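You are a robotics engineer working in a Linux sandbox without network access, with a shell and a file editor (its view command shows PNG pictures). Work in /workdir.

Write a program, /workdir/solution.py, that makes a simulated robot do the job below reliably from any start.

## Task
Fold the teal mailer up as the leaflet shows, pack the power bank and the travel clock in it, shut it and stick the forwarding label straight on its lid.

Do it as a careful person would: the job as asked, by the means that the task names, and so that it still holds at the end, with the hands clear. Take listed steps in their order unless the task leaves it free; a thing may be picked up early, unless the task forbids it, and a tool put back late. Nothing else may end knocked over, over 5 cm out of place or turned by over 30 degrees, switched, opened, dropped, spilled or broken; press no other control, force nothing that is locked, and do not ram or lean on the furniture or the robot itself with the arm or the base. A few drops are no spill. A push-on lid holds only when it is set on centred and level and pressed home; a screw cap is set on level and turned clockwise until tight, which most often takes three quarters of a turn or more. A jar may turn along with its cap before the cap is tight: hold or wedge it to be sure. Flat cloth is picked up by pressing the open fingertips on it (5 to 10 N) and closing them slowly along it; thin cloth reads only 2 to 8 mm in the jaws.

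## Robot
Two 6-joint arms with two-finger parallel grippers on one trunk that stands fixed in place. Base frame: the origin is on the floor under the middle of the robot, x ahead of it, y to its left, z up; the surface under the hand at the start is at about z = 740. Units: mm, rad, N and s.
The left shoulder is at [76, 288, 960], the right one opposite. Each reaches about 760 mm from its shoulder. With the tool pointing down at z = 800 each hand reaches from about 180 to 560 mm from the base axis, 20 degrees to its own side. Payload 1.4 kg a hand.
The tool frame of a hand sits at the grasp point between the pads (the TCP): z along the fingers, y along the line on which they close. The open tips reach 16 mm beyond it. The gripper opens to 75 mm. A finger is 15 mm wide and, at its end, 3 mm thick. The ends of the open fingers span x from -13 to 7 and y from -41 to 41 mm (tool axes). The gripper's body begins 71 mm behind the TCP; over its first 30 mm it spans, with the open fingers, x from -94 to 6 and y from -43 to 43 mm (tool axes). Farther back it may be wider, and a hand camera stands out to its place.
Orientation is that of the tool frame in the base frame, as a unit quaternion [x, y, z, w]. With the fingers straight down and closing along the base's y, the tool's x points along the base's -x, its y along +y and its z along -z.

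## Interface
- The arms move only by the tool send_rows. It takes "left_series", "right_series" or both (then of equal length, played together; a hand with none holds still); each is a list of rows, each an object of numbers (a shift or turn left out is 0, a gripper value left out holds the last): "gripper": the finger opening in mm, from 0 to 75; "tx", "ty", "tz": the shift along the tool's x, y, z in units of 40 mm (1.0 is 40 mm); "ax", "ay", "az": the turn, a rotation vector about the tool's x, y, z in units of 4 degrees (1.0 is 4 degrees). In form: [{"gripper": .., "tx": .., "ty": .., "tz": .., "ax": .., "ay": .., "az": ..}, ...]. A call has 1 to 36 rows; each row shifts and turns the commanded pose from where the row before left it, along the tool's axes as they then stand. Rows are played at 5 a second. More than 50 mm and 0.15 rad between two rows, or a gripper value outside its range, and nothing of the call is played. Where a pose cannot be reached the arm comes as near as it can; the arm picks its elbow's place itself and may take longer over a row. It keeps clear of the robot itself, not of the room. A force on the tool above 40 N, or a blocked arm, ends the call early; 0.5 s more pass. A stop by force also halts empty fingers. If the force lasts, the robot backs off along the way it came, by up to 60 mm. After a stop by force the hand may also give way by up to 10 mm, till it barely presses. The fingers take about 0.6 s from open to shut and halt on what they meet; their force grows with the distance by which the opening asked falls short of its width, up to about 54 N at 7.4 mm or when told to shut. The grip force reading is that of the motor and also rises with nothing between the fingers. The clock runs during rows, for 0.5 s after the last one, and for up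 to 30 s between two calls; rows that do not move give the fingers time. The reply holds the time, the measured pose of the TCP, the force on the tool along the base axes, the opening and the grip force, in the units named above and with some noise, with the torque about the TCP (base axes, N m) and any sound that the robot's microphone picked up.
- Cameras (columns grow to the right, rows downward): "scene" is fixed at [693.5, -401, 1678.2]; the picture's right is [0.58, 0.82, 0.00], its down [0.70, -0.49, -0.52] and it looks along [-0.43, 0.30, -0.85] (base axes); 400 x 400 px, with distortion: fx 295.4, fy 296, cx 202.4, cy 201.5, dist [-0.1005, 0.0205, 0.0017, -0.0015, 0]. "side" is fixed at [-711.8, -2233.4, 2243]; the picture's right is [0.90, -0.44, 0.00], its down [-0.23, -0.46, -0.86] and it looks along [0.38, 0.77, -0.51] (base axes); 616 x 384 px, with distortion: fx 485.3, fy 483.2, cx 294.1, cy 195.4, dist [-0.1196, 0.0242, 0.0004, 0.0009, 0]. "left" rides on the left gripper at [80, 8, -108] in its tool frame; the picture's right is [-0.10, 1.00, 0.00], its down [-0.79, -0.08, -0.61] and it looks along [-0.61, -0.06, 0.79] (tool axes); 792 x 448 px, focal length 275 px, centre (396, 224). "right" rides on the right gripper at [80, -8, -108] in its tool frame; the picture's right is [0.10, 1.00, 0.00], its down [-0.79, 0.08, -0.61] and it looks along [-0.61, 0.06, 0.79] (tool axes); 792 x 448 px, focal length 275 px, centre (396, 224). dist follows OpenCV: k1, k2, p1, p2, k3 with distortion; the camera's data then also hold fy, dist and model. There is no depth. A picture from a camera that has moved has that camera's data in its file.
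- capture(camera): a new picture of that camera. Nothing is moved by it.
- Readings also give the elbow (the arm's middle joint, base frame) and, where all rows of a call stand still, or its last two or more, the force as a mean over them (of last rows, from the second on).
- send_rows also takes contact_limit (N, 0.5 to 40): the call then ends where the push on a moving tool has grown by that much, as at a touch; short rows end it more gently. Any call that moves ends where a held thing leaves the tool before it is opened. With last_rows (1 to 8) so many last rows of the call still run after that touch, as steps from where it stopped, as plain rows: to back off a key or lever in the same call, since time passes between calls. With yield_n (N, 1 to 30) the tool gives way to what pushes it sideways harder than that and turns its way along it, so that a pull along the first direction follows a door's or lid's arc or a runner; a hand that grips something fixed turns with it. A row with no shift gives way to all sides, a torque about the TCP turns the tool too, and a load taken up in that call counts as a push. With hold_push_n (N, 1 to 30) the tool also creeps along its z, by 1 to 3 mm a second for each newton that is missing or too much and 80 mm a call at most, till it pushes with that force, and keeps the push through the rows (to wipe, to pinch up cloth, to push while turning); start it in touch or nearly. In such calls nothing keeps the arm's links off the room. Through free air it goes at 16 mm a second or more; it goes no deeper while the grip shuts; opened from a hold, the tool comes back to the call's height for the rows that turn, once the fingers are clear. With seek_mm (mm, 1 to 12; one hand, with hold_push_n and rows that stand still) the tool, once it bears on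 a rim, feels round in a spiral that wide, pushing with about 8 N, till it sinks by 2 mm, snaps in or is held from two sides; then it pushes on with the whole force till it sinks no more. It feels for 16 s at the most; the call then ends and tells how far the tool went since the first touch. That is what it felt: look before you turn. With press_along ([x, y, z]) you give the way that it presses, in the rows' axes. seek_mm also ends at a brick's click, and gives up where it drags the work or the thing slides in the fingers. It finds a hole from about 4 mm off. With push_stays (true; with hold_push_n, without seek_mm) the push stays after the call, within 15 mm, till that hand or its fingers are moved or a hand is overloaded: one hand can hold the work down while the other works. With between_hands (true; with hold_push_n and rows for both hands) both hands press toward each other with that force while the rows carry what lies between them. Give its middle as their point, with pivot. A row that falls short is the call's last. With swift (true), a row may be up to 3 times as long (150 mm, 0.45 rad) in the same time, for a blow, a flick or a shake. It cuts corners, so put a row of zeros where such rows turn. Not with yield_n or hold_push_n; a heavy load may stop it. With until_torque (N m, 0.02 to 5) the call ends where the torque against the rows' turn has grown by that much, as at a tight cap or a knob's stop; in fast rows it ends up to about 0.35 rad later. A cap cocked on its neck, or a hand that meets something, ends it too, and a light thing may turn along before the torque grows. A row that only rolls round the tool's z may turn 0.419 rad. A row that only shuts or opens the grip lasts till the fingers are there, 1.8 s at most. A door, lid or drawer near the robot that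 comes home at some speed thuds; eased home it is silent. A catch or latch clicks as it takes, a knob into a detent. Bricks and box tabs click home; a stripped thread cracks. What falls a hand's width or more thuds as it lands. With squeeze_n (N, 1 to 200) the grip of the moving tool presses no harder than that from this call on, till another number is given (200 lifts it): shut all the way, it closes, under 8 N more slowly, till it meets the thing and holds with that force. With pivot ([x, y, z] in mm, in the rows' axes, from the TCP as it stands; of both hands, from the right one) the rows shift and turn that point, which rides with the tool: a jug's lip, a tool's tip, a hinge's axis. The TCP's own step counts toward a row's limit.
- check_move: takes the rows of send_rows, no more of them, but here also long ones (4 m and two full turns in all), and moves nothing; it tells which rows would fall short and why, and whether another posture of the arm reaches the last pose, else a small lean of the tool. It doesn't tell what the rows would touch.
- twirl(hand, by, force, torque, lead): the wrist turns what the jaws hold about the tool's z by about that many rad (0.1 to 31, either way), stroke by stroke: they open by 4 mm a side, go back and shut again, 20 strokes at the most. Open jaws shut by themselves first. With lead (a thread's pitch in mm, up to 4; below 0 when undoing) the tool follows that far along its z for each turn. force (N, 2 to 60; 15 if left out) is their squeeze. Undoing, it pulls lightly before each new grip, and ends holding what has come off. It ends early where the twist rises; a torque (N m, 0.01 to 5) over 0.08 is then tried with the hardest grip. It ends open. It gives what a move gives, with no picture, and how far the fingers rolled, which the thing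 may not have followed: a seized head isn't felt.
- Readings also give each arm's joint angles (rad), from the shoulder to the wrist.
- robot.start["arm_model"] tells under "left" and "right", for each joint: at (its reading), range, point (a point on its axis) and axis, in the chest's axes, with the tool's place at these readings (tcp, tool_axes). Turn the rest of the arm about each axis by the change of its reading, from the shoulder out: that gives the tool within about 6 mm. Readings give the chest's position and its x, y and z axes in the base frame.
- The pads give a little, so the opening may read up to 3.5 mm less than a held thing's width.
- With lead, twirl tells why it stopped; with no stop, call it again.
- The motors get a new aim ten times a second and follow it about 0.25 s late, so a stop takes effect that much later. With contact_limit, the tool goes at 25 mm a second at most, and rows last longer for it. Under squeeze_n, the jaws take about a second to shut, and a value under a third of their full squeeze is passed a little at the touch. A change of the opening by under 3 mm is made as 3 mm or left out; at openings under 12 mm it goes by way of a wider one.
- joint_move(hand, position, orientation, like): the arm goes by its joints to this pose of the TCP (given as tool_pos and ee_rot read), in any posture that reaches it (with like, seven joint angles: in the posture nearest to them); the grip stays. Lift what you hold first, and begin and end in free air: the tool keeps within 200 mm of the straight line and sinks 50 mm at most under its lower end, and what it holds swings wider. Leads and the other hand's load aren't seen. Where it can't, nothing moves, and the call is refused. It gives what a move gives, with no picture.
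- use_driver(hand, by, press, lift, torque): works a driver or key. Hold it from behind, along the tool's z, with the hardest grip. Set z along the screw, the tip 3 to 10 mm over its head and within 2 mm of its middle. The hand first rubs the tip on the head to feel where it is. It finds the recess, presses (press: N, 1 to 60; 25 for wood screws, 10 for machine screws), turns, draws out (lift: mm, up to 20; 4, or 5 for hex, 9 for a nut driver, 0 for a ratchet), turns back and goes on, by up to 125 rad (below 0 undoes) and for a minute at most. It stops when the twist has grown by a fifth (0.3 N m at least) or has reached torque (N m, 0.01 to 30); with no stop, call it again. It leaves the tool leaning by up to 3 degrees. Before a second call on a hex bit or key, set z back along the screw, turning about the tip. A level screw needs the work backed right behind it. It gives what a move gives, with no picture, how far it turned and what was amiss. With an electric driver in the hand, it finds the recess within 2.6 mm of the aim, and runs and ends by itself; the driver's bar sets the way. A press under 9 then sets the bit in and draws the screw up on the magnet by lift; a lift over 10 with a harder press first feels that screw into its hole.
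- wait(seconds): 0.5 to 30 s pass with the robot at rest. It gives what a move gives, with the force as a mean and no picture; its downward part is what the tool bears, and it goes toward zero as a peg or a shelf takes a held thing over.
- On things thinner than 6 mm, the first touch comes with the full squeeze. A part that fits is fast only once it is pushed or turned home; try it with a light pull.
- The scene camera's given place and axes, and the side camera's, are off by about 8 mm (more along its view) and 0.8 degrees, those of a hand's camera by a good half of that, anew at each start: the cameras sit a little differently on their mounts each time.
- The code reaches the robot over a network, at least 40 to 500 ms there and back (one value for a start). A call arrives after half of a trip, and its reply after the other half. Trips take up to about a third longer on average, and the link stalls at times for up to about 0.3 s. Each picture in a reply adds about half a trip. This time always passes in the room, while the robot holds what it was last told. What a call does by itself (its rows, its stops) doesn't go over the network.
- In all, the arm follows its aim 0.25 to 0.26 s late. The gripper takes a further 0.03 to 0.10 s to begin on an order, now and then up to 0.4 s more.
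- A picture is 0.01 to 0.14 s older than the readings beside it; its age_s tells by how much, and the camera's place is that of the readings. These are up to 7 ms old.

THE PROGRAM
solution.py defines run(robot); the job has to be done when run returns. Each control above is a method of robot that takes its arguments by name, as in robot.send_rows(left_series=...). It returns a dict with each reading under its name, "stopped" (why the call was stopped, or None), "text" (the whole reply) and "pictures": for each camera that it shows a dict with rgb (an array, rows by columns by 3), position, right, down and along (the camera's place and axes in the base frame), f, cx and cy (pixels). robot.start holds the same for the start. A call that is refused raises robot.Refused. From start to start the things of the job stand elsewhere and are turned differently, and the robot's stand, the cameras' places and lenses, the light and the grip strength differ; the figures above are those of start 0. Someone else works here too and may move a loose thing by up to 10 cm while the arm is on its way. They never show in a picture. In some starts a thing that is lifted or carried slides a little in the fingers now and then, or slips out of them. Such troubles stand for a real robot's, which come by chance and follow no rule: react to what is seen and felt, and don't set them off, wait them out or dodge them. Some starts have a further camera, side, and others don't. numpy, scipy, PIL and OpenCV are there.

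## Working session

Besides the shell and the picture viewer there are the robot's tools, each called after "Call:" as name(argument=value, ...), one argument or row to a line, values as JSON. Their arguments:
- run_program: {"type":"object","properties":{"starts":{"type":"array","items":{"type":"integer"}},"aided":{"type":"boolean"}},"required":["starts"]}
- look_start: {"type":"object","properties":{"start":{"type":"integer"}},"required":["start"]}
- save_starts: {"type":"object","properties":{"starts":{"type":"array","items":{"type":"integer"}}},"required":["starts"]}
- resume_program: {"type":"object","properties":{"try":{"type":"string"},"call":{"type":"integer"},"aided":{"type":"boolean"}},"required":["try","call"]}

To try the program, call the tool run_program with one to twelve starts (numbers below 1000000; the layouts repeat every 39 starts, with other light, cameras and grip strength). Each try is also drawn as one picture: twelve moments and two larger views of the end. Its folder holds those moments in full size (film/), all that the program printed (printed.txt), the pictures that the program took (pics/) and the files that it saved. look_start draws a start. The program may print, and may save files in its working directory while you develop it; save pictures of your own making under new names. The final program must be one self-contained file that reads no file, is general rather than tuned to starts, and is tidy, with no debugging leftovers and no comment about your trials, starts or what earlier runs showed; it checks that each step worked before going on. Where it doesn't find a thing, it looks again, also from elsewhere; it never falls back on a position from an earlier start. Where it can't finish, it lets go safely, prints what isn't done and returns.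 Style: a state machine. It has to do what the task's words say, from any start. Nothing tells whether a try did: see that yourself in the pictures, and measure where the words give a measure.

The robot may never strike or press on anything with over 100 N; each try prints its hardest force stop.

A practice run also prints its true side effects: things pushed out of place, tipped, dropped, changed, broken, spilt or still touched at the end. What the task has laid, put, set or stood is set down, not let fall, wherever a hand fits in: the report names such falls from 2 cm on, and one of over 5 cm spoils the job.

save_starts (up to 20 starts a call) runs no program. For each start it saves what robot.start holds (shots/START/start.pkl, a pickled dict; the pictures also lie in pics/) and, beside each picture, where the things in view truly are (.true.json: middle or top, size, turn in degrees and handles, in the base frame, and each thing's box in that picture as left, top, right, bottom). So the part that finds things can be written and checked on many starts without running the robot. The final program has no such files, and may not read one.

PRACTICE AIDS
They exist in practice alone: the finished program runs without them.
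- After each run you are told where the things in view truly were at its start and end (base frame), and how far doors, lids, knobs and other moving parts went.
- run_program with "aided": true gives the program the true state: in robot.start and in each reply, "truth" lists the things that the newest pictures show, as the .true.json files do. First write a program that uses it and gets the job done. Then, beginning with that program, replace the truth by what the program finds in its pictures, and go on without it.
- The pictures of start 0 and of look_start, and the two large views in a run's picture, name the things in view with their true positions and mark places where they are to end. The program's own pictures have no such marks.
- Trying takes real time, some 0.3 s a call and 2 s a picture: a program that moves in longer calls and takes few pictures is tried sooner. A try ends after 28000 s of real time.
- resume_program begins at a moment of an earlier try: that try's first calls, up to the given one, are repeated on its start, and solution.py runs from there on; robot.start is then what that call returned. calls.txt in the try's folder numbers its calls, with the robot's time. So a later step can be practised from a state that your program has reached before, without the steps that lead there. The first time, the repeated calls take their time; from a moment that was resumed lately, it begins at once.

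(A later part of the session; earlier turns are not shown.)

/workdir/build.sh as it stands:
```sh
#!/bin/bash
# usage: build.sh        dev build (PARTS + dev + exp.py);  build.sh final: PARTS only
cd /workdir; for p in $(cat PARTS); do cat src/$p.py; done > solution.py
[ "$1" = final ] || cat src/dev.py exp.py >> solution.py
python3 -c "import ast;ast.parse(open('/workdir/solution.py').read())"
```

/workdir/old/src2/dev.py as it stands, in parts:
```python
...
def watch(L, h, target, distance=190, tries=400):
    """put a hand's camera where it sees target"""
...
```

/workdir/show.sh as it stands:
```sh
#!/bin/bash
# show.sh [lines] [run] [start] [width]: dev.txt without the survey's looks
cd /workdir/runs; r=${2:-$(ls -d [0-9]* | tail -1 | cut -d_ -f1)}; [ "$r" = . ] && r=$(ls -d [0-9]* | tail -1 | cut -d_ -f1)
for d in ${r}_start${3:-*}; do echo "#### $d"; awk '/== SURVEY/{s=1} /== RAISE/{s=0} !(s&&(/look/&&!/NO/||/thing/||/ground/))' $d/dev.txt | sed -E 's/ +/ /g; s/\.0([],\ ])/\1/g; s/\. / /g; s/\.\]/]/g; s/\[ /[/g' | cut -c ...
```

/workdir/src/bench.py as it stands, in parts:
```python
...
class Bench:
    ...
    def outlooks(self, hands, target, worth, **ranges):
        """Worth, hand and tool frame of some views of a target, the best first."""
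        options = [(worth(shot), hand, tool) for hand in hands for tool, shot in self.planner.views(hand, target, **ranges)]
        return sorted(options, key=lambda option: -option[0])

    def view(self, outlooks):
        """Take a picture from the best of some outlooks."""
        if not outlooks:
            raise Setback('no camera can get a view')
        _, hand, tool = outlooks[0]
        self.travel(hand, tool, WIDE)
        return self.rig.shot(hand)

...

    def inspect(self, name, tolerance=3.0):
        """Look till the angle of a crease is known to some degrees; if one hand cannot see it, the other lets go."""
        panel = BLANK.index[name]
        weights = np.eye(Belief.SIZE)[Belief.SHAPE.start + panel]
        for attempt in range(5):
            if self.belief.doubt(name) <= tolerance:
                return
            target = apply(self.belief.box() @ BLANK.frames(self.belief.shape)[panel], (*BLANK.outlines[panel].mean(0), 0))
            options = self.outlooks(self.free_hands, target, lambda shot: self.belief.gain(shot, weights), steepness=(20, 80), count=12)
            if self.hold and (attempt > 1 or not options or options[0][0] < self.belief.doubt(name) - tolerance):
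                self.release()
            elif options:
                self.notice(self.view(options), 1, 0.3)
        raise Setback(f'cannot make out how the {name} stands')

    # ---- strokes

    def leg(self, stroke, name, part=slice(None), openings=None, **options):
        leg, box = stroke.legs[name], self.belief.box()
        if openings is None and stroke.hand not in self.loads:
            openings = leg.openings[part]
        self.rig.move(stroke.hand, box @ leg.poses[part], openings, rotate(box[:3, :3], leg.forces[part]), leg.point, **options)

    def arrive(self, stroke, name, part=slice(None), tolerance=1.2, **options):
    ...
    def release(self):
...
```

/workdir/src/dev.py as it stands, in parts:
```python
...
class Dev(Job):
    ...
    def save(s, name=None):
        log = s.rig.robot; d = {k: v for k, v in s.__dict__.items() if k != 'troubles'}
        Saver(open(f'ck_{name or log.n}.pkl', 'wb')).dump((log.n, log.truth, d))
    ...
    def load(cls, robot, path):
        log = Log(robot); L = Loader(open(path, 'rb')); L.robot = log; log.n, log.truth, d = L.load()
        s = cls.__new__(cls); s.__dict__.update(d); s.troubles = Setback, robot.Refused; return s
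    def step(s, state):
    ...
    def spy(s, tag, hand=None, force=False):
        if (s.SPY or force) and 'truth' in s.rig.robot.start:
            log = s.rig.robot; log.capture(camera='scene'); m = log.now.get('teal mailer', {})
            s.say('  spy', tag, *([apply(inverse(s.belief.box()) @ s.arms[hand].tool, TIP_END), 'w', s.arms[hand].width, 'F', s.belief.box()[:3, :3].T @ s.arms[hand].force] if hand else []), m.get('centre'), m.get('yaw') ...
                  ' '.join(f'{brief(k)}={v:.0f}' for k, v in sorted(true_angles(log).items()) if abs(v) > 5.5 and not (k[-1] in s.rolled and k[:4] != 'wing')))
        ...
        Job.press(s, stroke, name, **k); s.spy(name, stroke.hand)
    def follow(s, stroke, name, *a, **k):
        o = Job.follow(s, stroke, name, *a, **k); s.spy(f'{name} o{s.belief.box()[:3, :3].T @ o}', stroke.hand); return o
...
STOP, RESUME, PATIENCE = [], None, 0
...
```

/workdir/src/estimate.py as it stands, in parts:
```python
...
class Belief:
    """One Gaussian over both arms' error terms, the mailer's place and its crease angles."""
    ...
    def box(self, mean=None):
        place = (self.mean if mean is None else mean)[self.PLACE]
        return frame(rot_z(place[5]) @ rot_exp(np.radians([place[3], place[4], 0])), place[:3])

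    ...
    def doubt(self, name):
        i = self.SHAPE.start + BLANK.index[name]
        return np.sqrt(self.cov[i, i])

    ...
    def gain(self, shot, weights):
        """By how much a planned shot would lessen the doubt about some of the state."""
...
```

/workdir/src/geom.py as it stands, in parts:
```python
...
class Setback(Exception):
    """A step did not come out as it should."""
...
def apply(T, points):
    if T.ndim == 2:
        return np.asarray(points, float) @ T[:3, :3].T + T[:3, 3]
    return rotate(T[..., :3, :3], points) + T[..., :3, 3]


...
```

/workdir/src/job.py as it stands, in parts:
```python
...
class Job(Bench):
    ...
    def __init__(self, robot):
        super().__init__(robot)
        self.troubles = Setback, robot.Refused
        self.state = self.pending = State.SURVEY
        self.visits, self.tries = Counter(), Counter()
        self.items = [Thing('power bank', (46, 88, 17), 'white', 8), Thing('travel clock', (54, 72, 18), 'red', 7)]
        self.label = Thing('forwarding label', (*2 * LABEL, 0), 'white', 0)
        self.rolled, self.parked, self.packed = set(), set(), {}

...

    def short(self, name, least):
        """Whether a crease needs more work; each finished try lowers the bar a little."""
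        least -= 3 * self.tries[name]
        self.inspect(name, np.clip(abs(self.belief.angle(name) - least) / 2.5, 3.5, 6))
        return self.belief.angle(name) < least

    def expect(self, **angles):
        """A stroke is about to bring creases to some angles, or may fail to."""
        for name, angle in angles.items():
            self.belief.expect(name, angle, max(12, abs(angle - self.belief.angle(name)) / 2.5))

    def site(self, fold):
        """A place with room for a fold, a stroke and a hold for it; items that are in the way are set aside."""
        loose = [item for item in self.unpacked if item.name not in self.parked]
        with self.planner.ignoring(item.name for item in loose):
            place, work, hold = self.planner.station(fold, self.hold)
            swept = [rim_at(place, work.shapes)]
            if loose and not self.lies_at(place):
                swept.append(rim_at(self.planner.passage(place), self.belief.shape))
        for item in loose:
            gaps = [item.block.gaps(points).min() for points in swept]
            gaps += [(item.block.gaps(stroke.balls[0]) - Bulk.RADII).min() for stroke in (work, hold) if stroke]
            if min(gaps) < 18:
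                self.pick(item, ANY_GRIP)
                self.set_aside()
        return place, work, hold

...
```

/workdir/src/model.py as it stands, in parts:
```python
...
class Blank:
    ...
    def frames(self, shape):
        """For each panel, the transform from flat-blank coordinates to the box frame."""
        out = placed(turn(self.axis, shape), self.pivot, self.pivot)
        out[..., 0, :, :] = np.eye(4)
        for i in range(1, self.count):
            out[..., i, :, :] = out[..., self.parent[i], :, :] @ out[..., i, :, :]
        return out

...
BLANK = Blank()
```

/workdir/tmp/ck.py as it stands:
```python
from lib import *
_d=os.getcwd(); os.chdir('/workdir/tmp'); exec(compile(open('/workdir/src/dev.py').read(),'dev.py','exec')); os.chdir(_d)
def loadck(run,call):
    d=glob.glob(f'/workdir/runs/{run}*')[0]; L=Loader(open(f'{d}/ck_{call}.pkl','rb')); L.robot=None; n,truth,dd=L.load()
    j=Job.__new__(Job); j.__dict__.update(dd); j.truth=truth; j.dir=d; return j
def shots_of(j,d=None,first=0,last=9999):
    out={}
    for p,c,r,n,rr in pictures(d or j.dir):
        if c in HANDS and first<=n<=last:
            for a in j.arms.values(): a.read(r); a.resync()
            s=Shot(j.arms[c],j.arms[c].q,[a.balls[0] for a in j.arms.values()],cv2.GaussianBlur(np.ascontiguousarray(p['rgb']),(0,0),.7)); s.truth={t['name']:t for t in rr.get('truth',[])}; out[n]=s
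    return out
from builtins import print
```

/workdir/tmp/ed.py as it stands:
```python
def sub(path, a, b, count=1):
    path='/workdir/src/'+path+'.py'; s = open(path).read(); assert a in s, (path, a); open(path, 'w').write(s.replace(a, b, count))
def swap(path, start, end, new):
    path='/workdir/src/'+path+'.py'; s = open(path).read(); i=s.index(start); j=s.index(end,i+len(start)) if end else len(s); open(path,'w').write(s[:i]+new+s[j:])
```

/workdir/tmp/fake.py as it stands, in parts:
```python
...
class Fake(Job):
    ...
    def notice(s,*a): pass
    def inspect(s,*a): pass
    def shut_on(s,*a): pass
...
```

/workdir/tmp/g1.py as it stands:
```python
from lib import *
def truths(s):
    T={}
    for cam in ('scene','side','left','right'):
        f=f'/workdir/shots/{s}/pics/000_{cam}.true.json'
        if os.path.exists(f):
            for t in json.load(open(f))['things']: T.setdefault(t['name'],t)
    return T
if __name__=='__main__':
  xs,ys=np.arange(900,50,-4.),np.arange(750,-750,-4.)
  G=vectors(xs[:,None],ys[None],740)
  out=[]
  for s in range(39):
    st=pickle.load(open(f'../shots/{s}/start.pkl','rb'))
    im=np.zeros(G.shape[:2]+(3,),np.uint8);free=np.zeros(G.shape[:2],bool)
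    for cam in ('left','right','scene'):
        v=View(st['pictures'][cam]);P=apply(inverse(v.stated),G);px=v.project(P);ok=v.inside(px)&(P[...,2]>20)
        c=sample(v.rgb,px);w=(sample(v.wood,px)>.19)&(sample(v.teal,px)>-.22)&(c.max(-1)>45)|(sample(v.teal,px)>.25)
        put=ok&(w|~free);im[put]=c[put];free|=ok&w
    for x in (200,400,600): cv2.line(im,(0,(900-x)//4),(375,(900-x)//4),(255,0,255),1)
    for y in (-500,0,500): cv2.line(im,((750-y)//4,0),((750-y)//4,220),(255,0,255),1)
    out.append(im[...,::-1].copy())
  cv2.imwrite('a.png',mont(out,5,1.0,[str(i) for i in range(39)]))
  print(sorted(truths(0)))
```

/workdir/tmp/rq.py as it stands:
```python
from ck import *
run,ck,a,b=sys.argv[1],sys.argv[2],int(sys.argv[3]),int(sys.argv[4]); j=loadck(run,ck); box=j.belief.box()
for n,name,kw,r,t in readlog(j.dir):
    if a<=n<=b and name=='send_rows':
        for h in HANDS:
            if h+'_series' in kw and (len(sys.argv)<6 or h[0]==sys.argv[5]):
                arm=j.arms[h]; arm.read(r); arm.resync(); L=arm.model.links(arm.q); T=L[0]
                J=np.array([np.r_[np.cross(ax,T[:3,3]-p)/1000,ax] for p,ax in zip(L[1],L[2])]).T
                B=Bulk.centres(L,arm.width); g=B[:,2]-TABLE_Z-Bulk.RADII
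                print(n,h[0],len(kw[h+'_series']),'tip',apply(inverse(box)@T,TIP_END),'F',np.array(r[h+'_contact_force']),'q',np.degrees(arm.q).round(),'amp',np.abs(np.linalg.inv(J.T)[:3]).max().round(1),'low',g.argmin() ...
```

View /workdir/tmp/a.png

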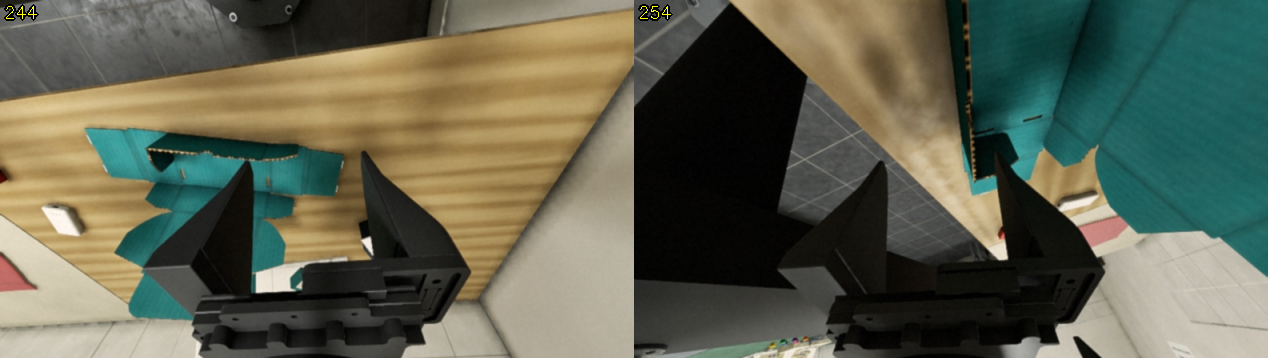

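```bash
cd /workdir/tmp && cat > e1.py <<'EOF'
from ed import *
swap('job','    def short(self','    def site(','''    def short(self, name, least):
        """Whether a crease needs more work; each finished try lowers the bar a little."""
        least -= 3 * self.tries[name]
        if not self.inspect(name, np.clip(abs(self.belief.angle(name) - least) / 2.5, 3.5, 6)):
            self.belief.expect(name, self.former.pop(name, self.belief.angle(name)), 25)
            if not self.inspect(name, 5):
                raise Setback(f'cannot make out how the {name} stands')
        return self.belief.angle(name) < least

    def expect(self, **angles):
        """A stroke is about to bring creases to some angles, or may fail to."""
        for name, angle in angles.items():
            self.former[name] = self.belief.angle(name)
            self.belief.expect(name, angle, max(12, abs(angle - self.former[name]) / 4))

''')
sub('job',"self.rolled, self.parked, self.packed = set(), set(), {}","self.rolled, self.parked, self.packed, self.former = set(), set(), {}, {}")
swap('bench','    def inspect(self','    # ---- strokes','''    def inspect(self, name, tolerance):
        """Whether looking makes the angle of a crease known to some degrees. A hand lets go if the other cannot see it."""
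        panel = BLANK.index[name]
        weights = np.eye(Belief.SIZE)[Belief.SHAPE.start + panel]
        for attempt in range(4):
            if self.belief.doubt(name) <= tolerance:
                break
            target = apply(self.belief.box() @ BLANK.frames(self.belief.shape)[panel], (*BLANK.outlines[panel].mean(0), 0))
            options = self.outlooks(self.free_hands, target, lambda shot: self.belief.gain(shot, weights), steepness=(20, 80), count=12)
            if self.hold and (attempt > 1 or not options or options[0][0] < self.belief.doubt(name) - tolerance):
                self.release()
            elif options:
                self.notice(self.view(options), 1, 0.3)
        return self.belief.doubt(name) <= tolerance

''')
sub('dev',"s.__dict__.update(d); s.troubles","s.__dict__.update(d); s.__dict__.setdefault('former', {}); s.troubles")
EOF
python3 e1.py; sed -i 's/def inspect(s,\*a): pass/def inspect(s,*a): return True/' fake.py; cd ..; cat > exp.py <<'EOF'
STOP=['PACK']; Dev.SPY=True; PATIENCE=0
RESUME='/workdir/runs/102_start6/ck_263.pkl'
EOF
ls runs/102_start6 | grep ck_ | tr '\n' ' '; ./build.sh
```

```text
ck_0.pkl ck_113.pkl ck_141.pkl ck_168.pkl ck_215.pkl ck_245.pkl ck_263.pkl ck_266.pkl ck_35.pkl ck_67.pkl ck_83.pkl ck_98.pkl 
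```

Call:
resume_program(
  try="102_start6",
  call=263,
  aided=true,
)

```text
start 6: the program ran to its end; ended at 777 s after 158 calls; force stops 1, the hardest at 40 N; side effects: parcel front is still touched; picture: runs/103_start6/film.png
truly, at the start (base frame, mm): teal mailer middle [368.0, -40.0, 741.0], turned -69.0 degrees; power bank middle [574.0, -422.0, 748.0], turned 136.0 degrees; teal mailer inside top [372.0, -38.0, 743.0], turned -69.0 degrees; travel clock middle [410.0, -395.0, 749.0], turned -167.0 degrees; forwarding label middle [415.0, 307.0, 815.0], turned -52.0 degrees; teal mailer left front ear middle [248.0, 31.0, 741.0], turned to -0.0 degrees (shut 90.0, open 0.0); teal mailer left outer wall middle [325.0, 72.0, 741.0], turned to -0.0 degrees (shut 90.0, open 0.0); teal mailer left wall top middle [312.0, 105.0, 741.0], turned to -0.0 degrees (shut 90.0, open 0.0); teal mailer left inner wall middle [300.0, 137.0, 741.0], turned to 0.0 degrees (shut 90.0, open 0.0); teal mailer front wall middle [287.0, -71.0, 741.0], turned to 0.0 degrees (shut 90.0, open 0.0); teal mailer left back ear middle [409.0, 94.0, 741.0], turned to 0.0 degrees (shut 90.0, open 0.0); teal mailer back wall middle [451.0, -8.0, 741.0], turned to -0.0 degrees (shut 90.0, open 0.0); teal mailer left lid wing middle [495.0, 117.0, 741.0], turned to 0.0 degrees (shut 90.0, open 0.0); teal mailer right front ear middle [328.0, -174.0, 741.0], turned to -0.0 degrees (shut 90.0, open 0.0); teal mailer right outer wall middle [412.0, -151.0, 741.0], turned to -0.0 degrees (shut 90.0, open 0.0); teal mailer lid middle [531.0, 24.0, 741.0], turned to 0.0 degrees (shut 90.0, open 0.0)
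truly, at the end (base frame, mm): teal mailer middle [426.0, -52.0, 741.0], turned -78.0 degrees; power bank middle [574.0, -422.0, 748.0], turned 136.0 degrees; teal mailer inside top [430.0, -51.0, 743.0], turned -78.0 degrees; travel clock middle [410.0, -395.0, 749.0], turned -167.0 degrees; forwarding label middle [415.0, 307.0, 815.0], turned -52.0 degrees; teal mailer front wall middle [371.0, -65.0, 773.0], turned to 88.5 degrees (shut 90.0, open 0.0); teal mailer left inner wall middle [405.0, 44.0, 809.0], turned to 72.0 degrees (shut 90.0, open 0.0); teal mailer right front ear middle [413.0, -142.0, 772.0], turned to 90.3 degrees (shut 90.0, open 0.0); teal mailer left front ear middle [377.0, 24.0, 772.0], turned to 90.0 degrees (shut 90.0, open 0.0); teal mailer left wall top middle [399.0, 72.0, 795.0], turned to 35.4 degrees (shut 90.0, open 0.0); teal mailer left outer wall middle [403.0, 53.0, 766.0], turned to 51.8 degrees (shut 90.0, open 0.0); teal mailer left back ear middle [444.0, 44.0, 776.0], turned to 78.7 degrees (shut 90.0, open 0.0); teal mailer right back ear middle [483.0, -132.0, 776.0], turned to 79.2 degrees (shut 90.0, open 0.0); teal mailer left lid wing middle [480.0, 62.0, 858.0], turned to 1.4 degrees (shut 90.0, open 0.0); teal mailer right outer wall middle [452.0, -169.0, 742.0], turned to 0.6 degrees (shut 90.0, open 0.0); teal mailer back wall middle [487.0, -39.0, 773.0], turned to 79.6 degrees (shut 90.0, open 0.0)
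truly, parts that move: teal mailer left front ear turns from 90 (shut) to 0 (open) degrees: -0 at the start, -38.4 to 161.4 on the way, 90 at the end; teal mailer left outer wall turns from 90 (shut) to 0 (open) degrees: -0 at the start, -0 to 90.5 on the way, 51.8 at the end; teal mailer left wall top turns from 90 (shut) to 0 (open) degrees: -0 at the start, -0.1 to 69.8 on the way, 35.4 at the end; teal mailer left inner wall turns from 90 (shut) to 0 (open) degrees: 0 at the start, -0.1 to 123.9 on the way, 72 at the end; teal mailer front wall turns from 90 (shut) to 0 (open) degrees: 0 at the start, 0 to 151.6 on the way, 88.5 at the end; teal mailer left back ear turns from 90 (shut) to 0 (open) degrees: 0 at the start, -23.2 to 153.6 on the way, 78.7 at the end; teal mailer back wall turns from 90 (shut) to 0 (open) degrees: -0 at the start, -4.6 to 146.8 on the way, 79.6 at the end; teal mailer left lid wing turns from 90 (shut) to 0 (open) degrees: 0 at the start, 0 to 10.2 on the way, 1.4 at the end
```

```bash
cd /workdir && ./show.sh 400 . '*' 170
```

```text
#### 103_start6
263 == FOLD_EARS cpu 1 clock 497
266 carry [437 16.9 -119.9] [420 -20 -74] [420.2 -20.4 -73.9]
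266 take r side=1 lean=42 along=40 m=17
272 look r 322 0.81 [422 -20.2 -74.7] d[-12 -0 0] f=87 b=68 feR=96(90) beR=81 feL=-11 beL=-9
278 spy in [39.4 -61.6 37.8] w 29.9 F [0.5 -0.4 2.7] [434, -18, 741] -75 0 b=68 beR=79 f=86 feL=-13 feR=90
283 stroke l up=1 along=90 lean=45 twist=180 first=-20 last=30 m=15
285 look l 390 0.92 [419 -22 -73.8] d[-13 -3 -1] f=87 b=68 feR=96?(90) beR=80 feL=-13 beL=-10
291 spy over [-67.6 -18.7 35.2] w 0 F [-3.6 -2.3 2.7] [432, -19, 742] -74 0 b=68 beL=-8 beR=79 f=88 feL=123 feR=90
298 spy over o[-1.7 8.3 1.2] [-51 -39.4 29 ] w 0 F [2.3 4.7 -1.6] [432, -19, 741] -73 0 b=68 beL=-8 beR=79 f=88 feL=161 feR=90
300 spy back [-97.3 -29.7 27 ] w 0 F [1.5 2 -3.2] [431, -19, 741] -73 0 b=68 beL=-8 beR=79 f=88 feL=90 feR=90
302 look l 295 0.93 [419.8 -22.7 -73.6] d[-11 -4 -1] f=89 b=68 feR=94(90) beR=82? feL=88? beL=-9
302 == FOLD_EARS cpu 5 clock 564
307 look r 309 0.87 [421.7 -20.6 -73.7] d[-9 -2 -1] f=87 b=68 feR=92 beR=80 feL=94(90) beL=-8
307 take r side=1 lean=15 along=22 m=42
310 look r 286 0.76 [421 -18.6 -73.7] d[-10 0 -1] f=87 b=68 feR=91 beR=79 feL=94(90) beL=-7
316 spy in [20.4 -62.4 36.5] w 30 F [0.8 0.4 1.7] [431, -19, 741] -73 0 b=68 beR=79 f=87 feL=90 feR=90
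324 carry [421.7 -20.6 -73.7] [420 -55 -46] [421.1 -56.4 -46 ]
325 stroke l up=-1 along=-82 lean=35 twist=240 first=-5 last=15 m=5
327 look l 452 0.67 [422.6 -56.9 -46.2] d[-11 -4 -0] f=90 b=70 feR=91 beR=79 feL=92 beL=-7
333 spy over [-67.5 30.8 34.1] w 0 F [-3.9 0.8 2.8] [437, -59, 741] -47 0 b=72 beL=112 beR=79 f=88 feL=90 feR=90
338 spy over o[7.6 -2 8.6] [-46.5 47.3 30 ] w 0 F [-3.9 -1.7 3.1] [437, -59, 741] -47 0 b=62 beL=154 beR=79 f=88 feL=90 feR=90
340 spy back [-102.7 26.3 27.1] w 0 F [2.8 -0.9 -4.7] [437, -59, 741] -47 0 b=62 beL=79 beR=79 f=88 feL=90 feR=90
342 look l 382 0.51 NO
342 look l 142 0.90 [424.4 -59.8 -47.3] d[-13 -1 -0] f=89 b=70?(62) feR=91? beR=79? feL=91 beL=88?(78)
342 == FOLD_EARS cpu 23 clock 642
347 look r 301 0.86 [424.2 -58.3 -46.9] d[-13 -1 -1] f=87 b=62 feR=91 beR=80 feL=90 beL=78
347 == ROLL_SIDES cpu 23 clock 651
347 take l side=-1 lean=15 along=-40 m=35
350 look l 260 0.89 [424 -60.6 -46.5] d[-13 -4 -1] f=87 b=62 feR=91 beR=78 feL=91 beL=79
354 spy in [-38.9 -61.9 37.3] w 30 F [-6.1 -0 1.1] [437, -57, 741] -46 0 b=62 beL=78 beR=79 f=87 feL=90 feR=90
362 carry [424.2 -58.3 -46.9] [420 -55 -78] [417.9 -56 -78.2]
362 take r side=1 lean=42 along=22 m=29
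368 look r 277 0.76 [417.6 -53.9 -78.4] d[-11 -1 -0] f=88 b=65 feR=93 beR=80 feL=91 beL=76
373 spy in [21.9 -60.5 37 ] w 30 F [0.9 0.7 1.7] [429, -53, 741] -78 0 b=65 beL=78 beR=79 f=87 feL=90 feR=90
378 stroke l side=1 lean=20 along=15 m=9
378 stroke l lean=60 slope=65 twist=0 m=17
380 look l 236 0.82 [418.5 -55.7 -78.3] d[-11 -3 -0] f=89 b=66 feR=91 beR=82 feL=91? beL=76?
386 spy push [-106.6 39.5 120.5] w 0 F [-0.3 7.1 -1.9] [429, -53, 744] -78 3 b=92 beL=78 beR=79 f=91 feL=90 feR=90 wL=10
388 look l 244 0.90 [418.2 -57.3 -77.8] d[-11 -4 0] f=88 b=81 feR=90 beR=82 feL=90 beL=76?
390 look l 381 0.94 [417.4 -56.4 -78 ] d[-12 -3 0] f=90 b=80 feR=89 beR=80 feL=91 beL=79
398 spy up [-85 -13.4 86 ] w 48.5 F [-5.3 -2.7 3 ] [427, -55, 741] -78 0 b=76 beL=91 beR=79 f=89 feL=90 feR=90 iL=14 oL=90 tL=24
404 spy over o[-6.5 9.1 2.7] [-72.2 -14.2 41.2] w 44.9 F [-2.8 -2.8 3.5] [427, -55, 741] -78 0 b=76 beL=92 beR=79 f=89 feL=90 feR=90 iL=62 oL=89 tL=60
406 spy down [-69.8 -12.7 33.1] w 37.4 F [-4.5 -0.7 5.1] [427, -55, 741] -78 0 b=77 beL=94 beR=79 f=89 feL=90 feR=90 iL=81 oL=90 tL=56
408 spy down [-72 -14 27.7] w 32.6 F [-6.2 -1.7 5 ] [427, -55, 741] -78 0 b=77 beL=91 beR=79 f=89 feL=90 feR=90 iL=96 oL=90 tL=52
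410 spy down [-73.6 -14.7 23.7] w 28.6 F [-0.6 -0.2 9.6] [427, -55, 741] -78 0 b=77 beL=90 beR=79 f=89 feL=90 feR=90 iL=105 oL=89 tL=49
412 spy shut [-76.4 -14.2 23.9] w 22.4 F [3.4 0.2 7.4] [428, -55, 741] -78 0 b=78 beL=89 beR=79 f=89 feL=90 feR=90 iL=113 oL=90 tL=48
420 XX the tabs did not click home roll_sides:2427 roll:2465
421 spy at trouble [426, -52, 741] -78 0 b=80 beL=79 beR=79 f=88 feL=90 feR=90 iL=72 oL=52 tL=35
421 == RECOVER cpu 29 clock 777
421 end cpu 29 clock 777
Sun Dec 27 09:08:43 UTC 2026
```

```bash
cd /workdir; grep -n "def roll" -A32 old/src2/dev.py old/src2/exp_093.py | cut -d- -f3- | cut -c1-230 | head -50; for r in 069 070; do sed -E 's/ +/ /g' runs/${r}_*/dev.txt | cut -c1-230 | tail -22; done
```

```text
old/src2/exp_093.py:12:def roll(L, end, hold, nudge=True):
    s = 1 if end == 'R' else -1; name = 'outer' + end
    sh = L.belief.shape.copy(); L.belief.expect('back', 88, 1)
    w, h = L.pair([Family(roll_stroke(end), side=(1, -1), lean=(10, 20, 30), along=(-15, 0, 15), first=[35])], hold)
    L.belief.expect('back', sh[2], 1); L.clamp(h); L.shift(press=5); L.upright(89, 5)
    if nudge: L.nudge(L.choose(Family(nudge_stroke(end, upright=104), lean=(20, 35, 50, 60), slope=(50, 65, 80, 90), twist=range(0, 360, 30)), hands=[w.hand]))
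    L.tilt(s, 8)
    near = w.legs['near']; L.travel(w.hand, L.belief.box() @ near.poses[0], 4); L.leg(w, 'near', part=slice(1, 2), rest=1)
    L.rig.move(w.hand, L.belief.box() @ near.poses[1] @ frame(None, (0, 0, 30)), step=6, rest=2)
    L.shift(press=7); L.leg(w, 'up', part=slice(0, 5), step=8); L.probe('up', w, name); L.look(w.hand, 3, 1); L.extra['roll'] = w.values; L.save('up' + end)
    L.leg(w, 'up', part=slice(5, 8), step=8); L.probe('up', w, name)
    offset = L.follow(w, 'over', name); L.save('over' + end)
    for i in range(3): L.leg(w, 'down', part=slice(i, i + 1), step=5, rest=1); L.probe('down', w, name)
    L.leg(w, 'shut', step=4, rest=2, squeeze_n=20); L.probe('shut', w, name)
    L.rig.grip(w.hand, 0, squeeze_n=30, rest=5); L.probe('shut', w, name)
    T = L.arms[w.hand].tool; L.rig.grip(w.hand, 20, rest=1); L.rig.move(w.hand, frame(None, 16 * UP) @ T, rest=1); L.rig.grip(w.hand, 0, squeeze_n=7, rest=6); L.probe('light', w, name)
    L.rig.move(w.hand, [T] * 2, forces=-10 * UP, step=3, rest=2); L.probe('slid', w, name); L.rig.move(w.hand, [T] * 2, rest=1)
    L.rig.grip(w.hand, 30, squeeze_n=200); L.probe('open', w, name); L.leg(w, 'leave'); L.look(w.hand, 2, .5); L.state('rolled'); L.home(w.hand)
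    L.unclamp(); L.home(h.hand); L.sync(h.hand); L.state('free'); L.save('rolled' + end)

def WP(e): return [Family(poke_stroke('wing'+e,40,3.5,160),up=[SIGN[e]],along=[SIGN[e]*172],lean=(20,35,50,65),twist=range(0,360,30),first=(-35,-20,-5),last=(15,30,45,70))]
def SC(*ends): return [Family(clamp_stroke('outer'+e),side=(1,-1),lean=(15,30,45,55),along=(-20,0,20)) for e in ends]
TK=[Family(tuck_stroke(85),side=(1,-1),lean=(-30,-15,0,15,30),along=(-25,0,25),slope=[3],back=(5,10,15))]
CS=[Family(close_stroke(112, 37),side=(1,-1),lean=(-30,-15,0,15,30),along=(-25,0,25))]

def spot(L, name):
    t = L.robot.truth[name]; return inverse(L.belief.box()) @ frame(rot_z(t['yaw']), (t['centre'][0] - 2, t['centre'][1] + 1, 740))

def lift(L, name, half, h, families):
    for _ in range(5):
        t = L.robot.truth[name]; take = None
        for k, values in enumerate(families):
            try: take = L.choose(Family(thing_stroke(spot(L, name), half), **values), hands=[h]); break
364 open tip [-2. 0.8 16. ] r 16 a 97 w 19.5 F [-1.9 2.5 -1.1] | [427.0, 19.0, 742.0] -91.0 0 b=86 beL=82 beR=90 f=89 feL=93 feR=90 iR=107 oR=90 tR=70
368 shut 7 5.1 tip [-1.5 0.3 29.4] r 29 a 93 w 9.4 F [-1.9 1.8 0.2] | [427.0, 18.0, 742.0] -91.0 0 b=86 beL=82 beR=90 f=89 feL=93 feR=90 iR=106 oR=90 tR=74
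 !! 369 heard: click, click
370 down 10 tip [-1.9 -1.5 7.3] r 8 a 104 w 9.4 F [-1.5 0.1 9.3] | [427.0, 18.0, 741.0] -91.0 0 b=88 beL=82 beR=90 f=89 feL=93 feR=90 iR=96 oR=90 tR=85
373 open tip [-2.9 -1. 14.3] r 15 a 102 w 20.3 F [ 0.4 0.5 -3.5] | [427.0, 18.0, 742.0] -91.0 1 b=88 beL=82 beR=90 f=90 feL=93 feR=90 iR=95 oR=90 tR=84
377 shut 11 22.2 tip [-1.8 0. 29.7] r 30 a 94 w 9.1 F [-3.1 2.1 -0.6] | [427.0, 18.0, 742.0] -91.0 1 b=88 beL=82 beR=90 f=90 feL=93 feR=90 iR=96 oR=90 tR=84
379 down 10 tip [-2.1 -0.2 25.7] r 26 a 95 w 9.1 F [ 1.4 -5.2 22.9] | [427.0, 18.0, 741.0] -91.0 0 b=88 beL=82 beR=90 f=89 feL=93 feR=90 iR=96 oR=90 tR=84
381 down 16 tip [-2. -2.8 20.9] r 21 a 95 w 9.1 F [ 1.2 -6.5 27.5] | [427.0, 18.0, 741.0] -91.0 0 b=88 beL=82 beR=90 f=89 feL=93 feR=90 iR=96 oR=90 tR=84
383 down 22 tip [-1.6 -3.9 19. ] r 19 a 95 w 9.1 F [ 3.6 -8.2 33. ] | [427.0, 18.0, 741.0] -91.0 0 b=88 beL=82 beR=90 f=89 feL=93 feR=90 iR=96 oR=90 tR=85
386 open tip [-4.3 -0.3 15.5] r 16 a 105 w 30.1 F [ 0.8 -0.7 1.3] | [427.0, 18.0, 742.0] -91.0 0 b=88 beL=82 beR=90 f=89 feL=93 feR=90 iR=95 oR=90 tR=84
388 look right 229 363 0.39 [425.7 20.4 741.4 0. 0. -91.5] true [427.0, 18.0, 742.0] -91.0
388 rolled | [427.0, 18.0, 742.0] -91.0 0 b=88 beL=82 beR=90 f=89 feL=93 feR=90 iR=95 oR=90 tR=84
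436 checkpoint upL
438 up tip [-5.7 -0.2 82.9] r 83 a 94 w 50.2 F [2.9 1.9 3.1] | [427.0, 17.0, 742.0] -92.0 0 beL=90 beR=90 f=90 feL=93 iL=13 iR=86 oL=90 oR=90 tL=30 tR=94
440 over e [-2. -0.3 1.6] o [-1.6 -0.2 1.3] tip [-15.2 -0.3 73. ] r 75 a 102 w 45.1 F [ 1.3 -0.8 4. ] | [427.0, 17.0, 741.0] -92.0 0 beL=90 f=90 feL=93 iL=13 iR=86 oL=90 oR=90 tL=48 tR=94
442 over e [1.3 0.3 3.2] o [-0.6 0. 3.9] tip [-15.1 0.3 57.8] r 60 a 105 w 51.4 F [0.4 3. 4.2] | [427.0, 17.0, 741.0] -92.0 0 b=88 beL=89 f=90 feL=93 iL=12 iR=86 oL=88 oR=90 tL=74 tR=94
444 over e [1.5 0.7 0.7] o [0.7 0.6 4.4] tip [-15.3 0.7 48.2] r 51 a 108 w 48.5 F [0.8 3.4 2. ] | [427.0, 17.0, 741.0] -92.0 0 b=88 beL=89 f=90 feL=93 iL=11 iR=86 oL=86 oR=90 tL=94 tR=94
446 over e [-0.9 -0.5 -0.7] o [-0.1 0.2 3.9] tip [-16.2 -0.5 42.7] r 46 a 111 w 44.5 F [2.4 3.3 4.3] | [427.0, 17.0, 741.0] -92.0 0 b=88 beL=89 f=90 feL=92 iL=24 iR=86 oL=87 oR=90 tL=92 tR=94
446 checkpoint overL
448 down tip [-18.3 0.3 30.5] r 36 a 121 w 39.8 F [4.5 2.3 5.5] | [427.0, 17.0, 741.0] -92.0 0 b=88 beL=90 f=90 feL=92 iL=34 iR=86 oL=90 oR=90 tL=100 tR=94
450 down tip [-15.4 0.9 23.6] r 28 a 123 w 34.4 F [3.4 2.9 3.8] | [427.0, 17.0, 741.0] -92.0 0 b=88 beL=90 f=90 feL=91 iL=47 iR=86 oL=90 oR=90 tL=99 tR=94
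452 down tip [-11.6 2.6 15. ] r 19 a 128 w 27.8 F [-1.1 -1. 2.2] | [427.0, 17.0, 741.0] -92.0 0 b=88 beL=90 f=90 feL=91 iL=60 iR=86 oL=90 oR=90 tL=99 tR=94
454 shut tip [-8. 2.1 16.1] r 18 a 117 w 20.6 F [-2.2 -0.7 0.2] | [427.0, 17.0, 742.0] -92.0 0 b=88 beL=89 f=90 feL=90 iL=81 iR=86 oL=89 oR=90 tL=85 tR=94
456 shut tip [-2.2 1.2 16.3] r 16 a 98 w 8.8 F [-1.6 -2.6 0.2] | [428.0, 17.0, 742.0] -92.0 0 b=88 beL=90 f=89 feL=90 iL=104 iR=86 oL=90 oR=90 tL=76 tR=94
 !! 458 heard: click, click
460 light tip [-2.5 4.4 29.1] r 29 a 95 w 9.1 F [ 0.1 -0.1 -0. ] | [428.0, 17.0, 742.0] -92.0 0 b=89 beL=90 f=89 feL=90 iL=100 iR=86 oL=90 oR=90 tL=81 tR=94
462 slid tip [-2. 4. 25.6] r 26 a 94 w 9.1 F [ 0.7 7.4 25.2] | [428.0, 17.0, 741.0] -92.0 0 b=89 beL=90 f=89 feL=90 iL=100 iR=86 oL=90 oR=90 tL=81 tR=94
465 open tip [-2.9 2.7 14.5] r 15 a 101 w 30.2 F [0.3 1.6 1.5] | [428.0, 17.0, 742.0] -92.0 0 b=89 beL=90 f=89 feL=90 iL=98 iR=86 oL=90 oR=90 tL=81 tR=94
467 look left 205 344 0.35 [425.2 17. 741.4 0. -0. -92.2] true [428.0, 17.0, 742.0] -92.0
467 rolled | [428.0, 17.0, 742.0] -92.0 0 b=89 beL=90 f=89 feL=90 iL=98 iR=86 oL=90 oR=90 tL=81 tR=94
473 look right 234 376 0.46 [425.4 17.4 741.4 0. -0. -92.6] true [428.0, 16.0, 741.0] -92.0
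476 look right 331 423 0.24 [425.6 16.4 741.4 0. -0. -91.9] true [428.0, 16.0, 741.0] -92.0
476 free | [428.0, 16.0, 741.0] -92.0 0 f=89 feL=90 iL=98 iR=86 oL=90 oR=90 tL=81 tR=94
476 checkpoint rolledL
```

```bash
cd /workdir && python3 - <<'EOF'
import sys; sys.path.insert(0,'tmp')
from ed import *
sub('dev',"    def follow(s, stroke","""    def watch(s, hand):
        play = s.rig.play
        def spied(*a, **k):
            r = play(*a, **k); s.spy(str(k), hand); return r
        s.rig.play = spied
    def follow(s, stroke""")
sub('dev',"d = {k: v for k, v in s.__dict__.items() if k != 'troubles'}","d = {k: v for k, v in s.__dict__.items() if k != 'troubles' and not callable(v)}; s.rig.__dict__.pop('play', None)")
EOF
cd tmp; ls ../runs/103_start6 | grep ck_ | tr '\n' ' '; python3 rq.py 103_start6 421 411 420 l | cut -c1-70;  cd ..; sed -E 's/ +/ /g' runs/063_*/dev.txt | cut -c1-200 | grep -v look | tail -14; cat runs/103_start6/calls.txt | tail -12 | cut -c1-100
```

```text
ck_263.pkl ck_302.pkl ck_342.pkl ck_347.pkl ck_421.pkl 411 l 6 tip [-78.1 -12.8  23.2] F [ 0.9 -3.3  7.4] q [ 42.  39.  97.  
413 l 6 tip [-83.9 -12.6  21. ] F [ 0.9 -2.2  7.2] q [ 42.  39.  98.  
414 l 2 tip [-80.1 -12.3  20.9] F [ 0.2 -1.   3.6] q [ 42.  39.  98.  
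415 l 3 tip [-79.5 -15.5  28.4] F [ 0.9 -1.2 -5.6] q [ 42.  38.  98.  
416 l 7 tip [-81.8 -15.7  29.6] F [ 3.  -2.5 -0.5] q [ 42.  38.  97.  
417 l 7 tip [-85.7 -16.9   6. ] F [ 1.9 -1.5  8.5] q [ 42.  41.  99.  
418 l 5 tip [-86.1 -14.8  10.2] F [ 0.3 -1.2 -7.4] q [ 42.  40.  99.  
419 l 3 tip [-81.1 -11.5  18.9] F [ 0.1 -1.3 -2.9] q [ 42.  40.  98.  
420 l 6 tip [-89.  -36.9  87.3] F [ 1.1 -0.1 -1.9] q [ 44.  29.  98.  
 !! 356 stopped in row 4 (right hand): the held thing left the tool; the commanded pose is now the measured one
358 shut tip [-6.3 0.3 15.6] r 17 a 112 w 16.0 F [-3.5 2.6 0.3] | [427.0, 19.0, 741.0] -91.0 0 b=87 beL=82 beR=90 f=89 feL=93 feR=90 iR=97 oR=90 tR=74
360 shut 30 tip [-2.6 1. 16. ] r 16 a 99 w 8.6 F [-3.1 2.4 -0.8] | [427.0, 19.0, 742.0] -91.0 0 b=86 beL=82 beR=90 f=89 feL=93 feR=90 iR=110 oR=90 tR=70
362 shut 200 tip [-2.5 0.9 16. ] r 16 a 99 w 8.6 F [-3.4 3. -0.8] | [427.0, 19.0, 742.0] -91.0 0 b=86 beL=82 beR=90 f=89 feL=93 feR=90 iR=110 oR=90 tR=70
362 checkpoint pinched
364 open tip [-1.9 1.2 16.2] r 16 a 97 w 29.6 F [-3.8 2.7 -0.8] | [427.0, 19.0, 742.0] -91.0 0 b=86 beL=82 beR=90 f=89 feL=93 feR=90 iR=107 oR=90 tR=70
366 rolled | [427.0, 18.0, 742.0] -91.0 0 b=86 beL=82 beR=90 f=89 feL=93 feR=90 iR=106 oR=90 tR=70
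375 free | [426.0, 19.0, 741.0] -91.0 0 beL=82 feL=93 feR=90 iR=106 oR=90 tR=70
375 checkpoint rolledR
410 761.7 s capture
411 763.5 s send_rows
412 763.5 s capture
413 765.4 s send_rows
414 766.7 s send_rows
415 767.9 s send_rows
416 769.9 s send_rows
417 772.4 s send_rows
418 773.9 s send_rows
419 775.3 s send_rows
420 777.1 s send_rows
421 777.1 s capture
```

```bash
cd /workdir && grep -h -i -E "nudge|push " runs/0[5-7]*/dev.txt | sed -E 's/ +/ /g' | cut -c1-190 | tail -8; sed -E 's/ +/ /g' runs/062_*/dev.txt | cut -c1-180 | grep -v look | tail -22 | head -18; grep -n "def nudge" -A8 old/src2/dev.py | cut -c1-220; sed -n 1,75p src/model.py | grep -v "^$" | cut -c1-170
```

```text
458 nudged | [427.0, 30.0, 741.0] -95.0 0 b=79 beL=77 beR=92 f=83 feL=88 feR=93
328 nudged | [425.0, 17.0, 741.0] -92.0 0 b=89 beL=82 beR=88 f=89 feL=93 feR=92
322 chose right {'lean': 60, 'slope': 80, 'twist': 180} margin 16 0.0s
326 pushed | [424.0, 17.0, 745.0] -92.0 3 b=92 beL=82 beR=88 f=92 feL=93 feR=92 wingR=14
328 nudged | [425.0, 17.0, 741.0] -92.0 0 b=89 beL=82 beR=88 f=89 feL=93 feR=92
331 tilted tip [-42.3 -57.8 45.1] w 2.6 F [ 3.6 -1.7 -0.8] | [424.0, 19.0, 754.0] -91.0 8 b=88 beL=82 beR=88 f=89 feL=93 feR=92 oL=8
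337 shifted tip [-37.3 -56.1 37.4] w 2.6 F [-1.7 2.9 8.9] | [426.0, 18.0, 741.0] -92.0 0 b=87 beL=82 beR=88 f=89 feL=93 feR=92 oR=8
339 up tip [52.9 0.9 88.4] r 103 a 59 w 49.3 F [ 1.7 -0.6 -3.6] | [426.0, 19.0, 742.0] -91.0 0 b=87 beL=82 beR=88 f=89 feL=93 feR=92 iR=7 oR=67 tR=7
340 checkpoint upR
342 up tip [-7.4 -0.2 86.1] r 86 a 95 w 49.3 F [ 3. -3.6 3.6] | [426.0, 19.0, 741.0] -91.0 0 beL=82 beR=90 f=89 feL=93 feR=92 iR=14 oR=90 tR=28
346 over e [1. 2. 1.5] o [9. 2.8 1.1] tip [-14.2 -2. 73.1] r 74 a 101 w 45.4 F [-2.5 3.9 0.4] | [426.0, 18.0, 741.0] -91.0 0 beL=82 beR=90 f=89 feL=93 feR=92 iR=11 oR=90 tR=47
348 over e [-1.5 1.6 2.7] o [7.8 4.1 3.2] tip [-14.9 -1.6 58.4] r 60 a 104 w 50.6 F [ 2.1 -4. 4. ] | [426.0, 18.0, 741.0] -91.0 0 b=87 beL=82 beR=89 f=89 feL=93 feR=92 iR=11 oR=85 
352 over e [-3.4 1.6 0.5] o [-2.6 8.5 7.7] tip [-13.5 -1.6 48.5] r 50 a 106 w 50.6 F [ 1.8 -2.4 0.1] | [426.0, 18.0, 741.0] -91.0 0 b=87 beL=82 beR=89 f=89 feL=93 feR=92 iR=8 oR=87
354 over e [ 1.1 -3. 0.1] o [-1.7 6.1 7.8] tip [-16.4 3. 41.9] r 45 a 111 w 44.6 F [ 2.8 -4.9 4.5] | [426.0, 18.0, 741.0] -91.0 0 b=87 beL=82 beR=89 f=89 feL=93 feR=92 iR=28 oR=86 
354 checkpoint overR
356 down tip [-17.6 1.8 31.1] r 36 a 120 w 39.8 F [ 3.7 -0.8 4.4] | [426.0, 18.0, 741.0] -91.0 0 b=87 beL=82 beR=90 f=89 feL=93 feR=92 iR=36 oR=89 tR=98
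358 down tip [-15.2 1.2 22.8] r 27 a 124 w 34.4 F [ 4.6 -2.6 3.4] | [426.0, 18.0, 741.0] -91.0 0 b=87 beL=82 beR=89 f=89 feL=93 feR=91 iR=49 oR=89 tR=98
360 down tip [-11.9 0.1 19.8] r 23 a 121 w 28.2 F [-2.7 2.8 1.8] | [426.0, 18.0, 741.0] -91.0 0 b=87 beL=82 beR=90 f=89 feL=93 feR=91 iR=57 oR=90 tR=99
362 shut tip [-8.6 0.2 19.9] r 22 a 113 w 19.2 F [-1.2 1.1 6.7] | [426.0, 19.0, 741.0] -91.0 0 b=87 beL=82 beR=90 f=89 feL=93 feR=91 iR=84 oR=90 tR=82
364 shut tip [-8.4 0.2 19.8] r 21 a 113 w 18.6 F [-0.2 -0.5 3.8] | [427.0, 19.0, 741.0] -91.0 0 b=87 beL=82 beR=90 f=89 feL=93 feR=91 iR=86 oR=90 tR=81
191:    def nudge(L, w):
192-        near = w.legs['near']; L.travel(w.hand, L.belief.box() @ near.poses[0], 0); L.leg(w, 'near', part=slice(1, 2)); L.leg(w, 'push', step=8, rest=2); L.state('pushed', cams=['scene'])
193-        L.leg(w, 'leave', step=6); L.belief.expect('back', 87, 2); L.true_shape(); L.state('nudged')
194-
195-    def tilt(L, s, deg):
196-        p = np.array([-s * FLOOR_X, 0, 0]); h = L.extra['holder']
197-        goal = L.belief.box() @ placed(rot_y(-s * deg), p, p) @ L.extra['grip']
198-        L.rig.move(h, goal, step=6, angle=3, rest=2); L.rig.settle(h, goal); L.state('tilted', h, ['scene'])
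199-
# ---------------------------------------------------------------- the mailer's shape
#
# Box frame: origin in the middle of the floor panel, in the card's middle plane; x along the long side
# (+x is the side named R), +y toward the lid, z up. Outlines are given as they lie in the flat blank.
FLOOR_X, FLOOR_Y = 88.2, 56.5
WALL = 63.0
EAR_X, WING_X = 85.0, 77.0
SIGN = {'R': 1, 'L': -1}
TOP_X, INNER_X, INNER_END = 151.2, 158.2, 217.0
LID_Y, TUCK_Y, TUCK_END, FRONT_END = 119.5, 229.0, 286.0, 117.3
def box_at(places):
    """The box frame for places (x, y, yaw) on the table."""
    x, y, yaw = np.moveaxis(np.asarray(places, float), -1, 0)
    return frame(rot_z(yaw), vectors(x, y, TABLE_Z + CARD / 2))
def arc(x, y, radius, start, end, count):
    return [(x + radius * np.cos(a), y + radius * np.sin(a)) for a in np.radians(np.linspace(start, end, count))]
def mirrored(half):
    return half + [(-x, y) for x, y in half[::-1]]
def blank_panels():
    """name: (parent, point on the crease, crease axis, outline)."""
    panels = {
        'floor': (None, (0, 0), (1, 0), mirrored([(FLOOR_X, -FLOOR_Y), (FLOOR_X, FLOOR_Y)])),
        'front': ('floor', (0, -FLOOR_Y), (-1, 0),
                  mirrored(arc(0, -FRONT_END, 10.5, 67, 0, 3) + [(EAR_X, -FRONT_END), (EAR_X, -FLOOR_Y)])),
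        'back': ('floor', (0, FLOOR_Y), (1, 0), mirrored([(EAR_X, FLOOR_Y), (EAR_X, LID_Y)])),
        'lid': ('back', (0, LID_Y), (1, 0), mirrored([(WING_X, LID_Y), (WING_X, TUCK_Y)])),
        'tuck': ('lid', (0, TUCK_Y), (1, 0), mirrored([(72, TUCK_Y)] + arc(50, TUCK_END - 22, 22, 0, 90, 5))),
    }
    ear = [(EAR_X, 59.5), (133, 59.5), (135.6, 62), (135.6, 100.3), (112, 113.9), (EAR_X, 116)]
    wing = [(WING_X, 122.5), (88, 124), (102, 132), (118.5, 149.5), (130, 168), (130, 203), (WING_X, 222)]
    for side, s in (('R', 1), ('L', -1)):
        def sided(points):
            return [(s * x, y) for x, y in points]
        for name, parent, crease, outline in (
                ('front_ear', 'front', EAR_X, [(x, -y) for x, y in ear]),
                ('back_ear', 'back', EAR_X, ear),
                ('wing', 'lid', WING_X, wing),
                ('outer', 'floor', FLOOR_X, [(FLOOR_X, -57), (TOP_X, -57), (TOP_X, 57), (FLOOR_X, 57)]),
                ('top', 'outer' + side, TOP_X, [(TOP_X, -53.2), (INNER_X, -53.2), (INNER_X, 53.2), (TOP_X, 53.2)]),
                ('inner', 'top' + side, INNER_X, [(INNER_X, -53.2), (INNER_END, -50), (INNER_END, 50), (INNER_X, 53.2)])):
            panels[name + side] = (parent, (s * crease, 0), (0, -s), sided(outline))
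    return panels
class Blank:
    """Panels and creases of the mailer. A shape is an array of crease angles in degrees, one a panel."""
    def __init__(self):
        panels = blank_panels()
        self.names = list(panels)
        self.index = {name: i for i, name in enumerate(self.names)}
        self.parent = [self.index.get(p[0], -1) for p in panels.values()]
        self.pivot = np.array([(*p[1], 0) for p in panels.values()], float)
        self.axis = np.array([(*p[2], 0) for p in panels.values()], float)
        self.outlines = [self.anticlockwise(np.array(p[3], float)) for p in panels.values()]
        self.count = len(self.names)
        self.carries = np.eye(self.count, dtype=bool)
        for i in range(1, self.count):
            self.carries[:, i] |= self.carries[:, self.parent[i]]
        self.chart = np.full((960, 960), -1, np.int8)
        for i, outline in enumerate(self.outlines):
            cv2.fillPoly(self.chart, [np.round(self.to_chart(outline) * 16).astype(np.int32)], i, shift=4)
        self.distances = np.array([self.distance_map(outline) for outline in self.outlines])
        self.sample_edges()
```

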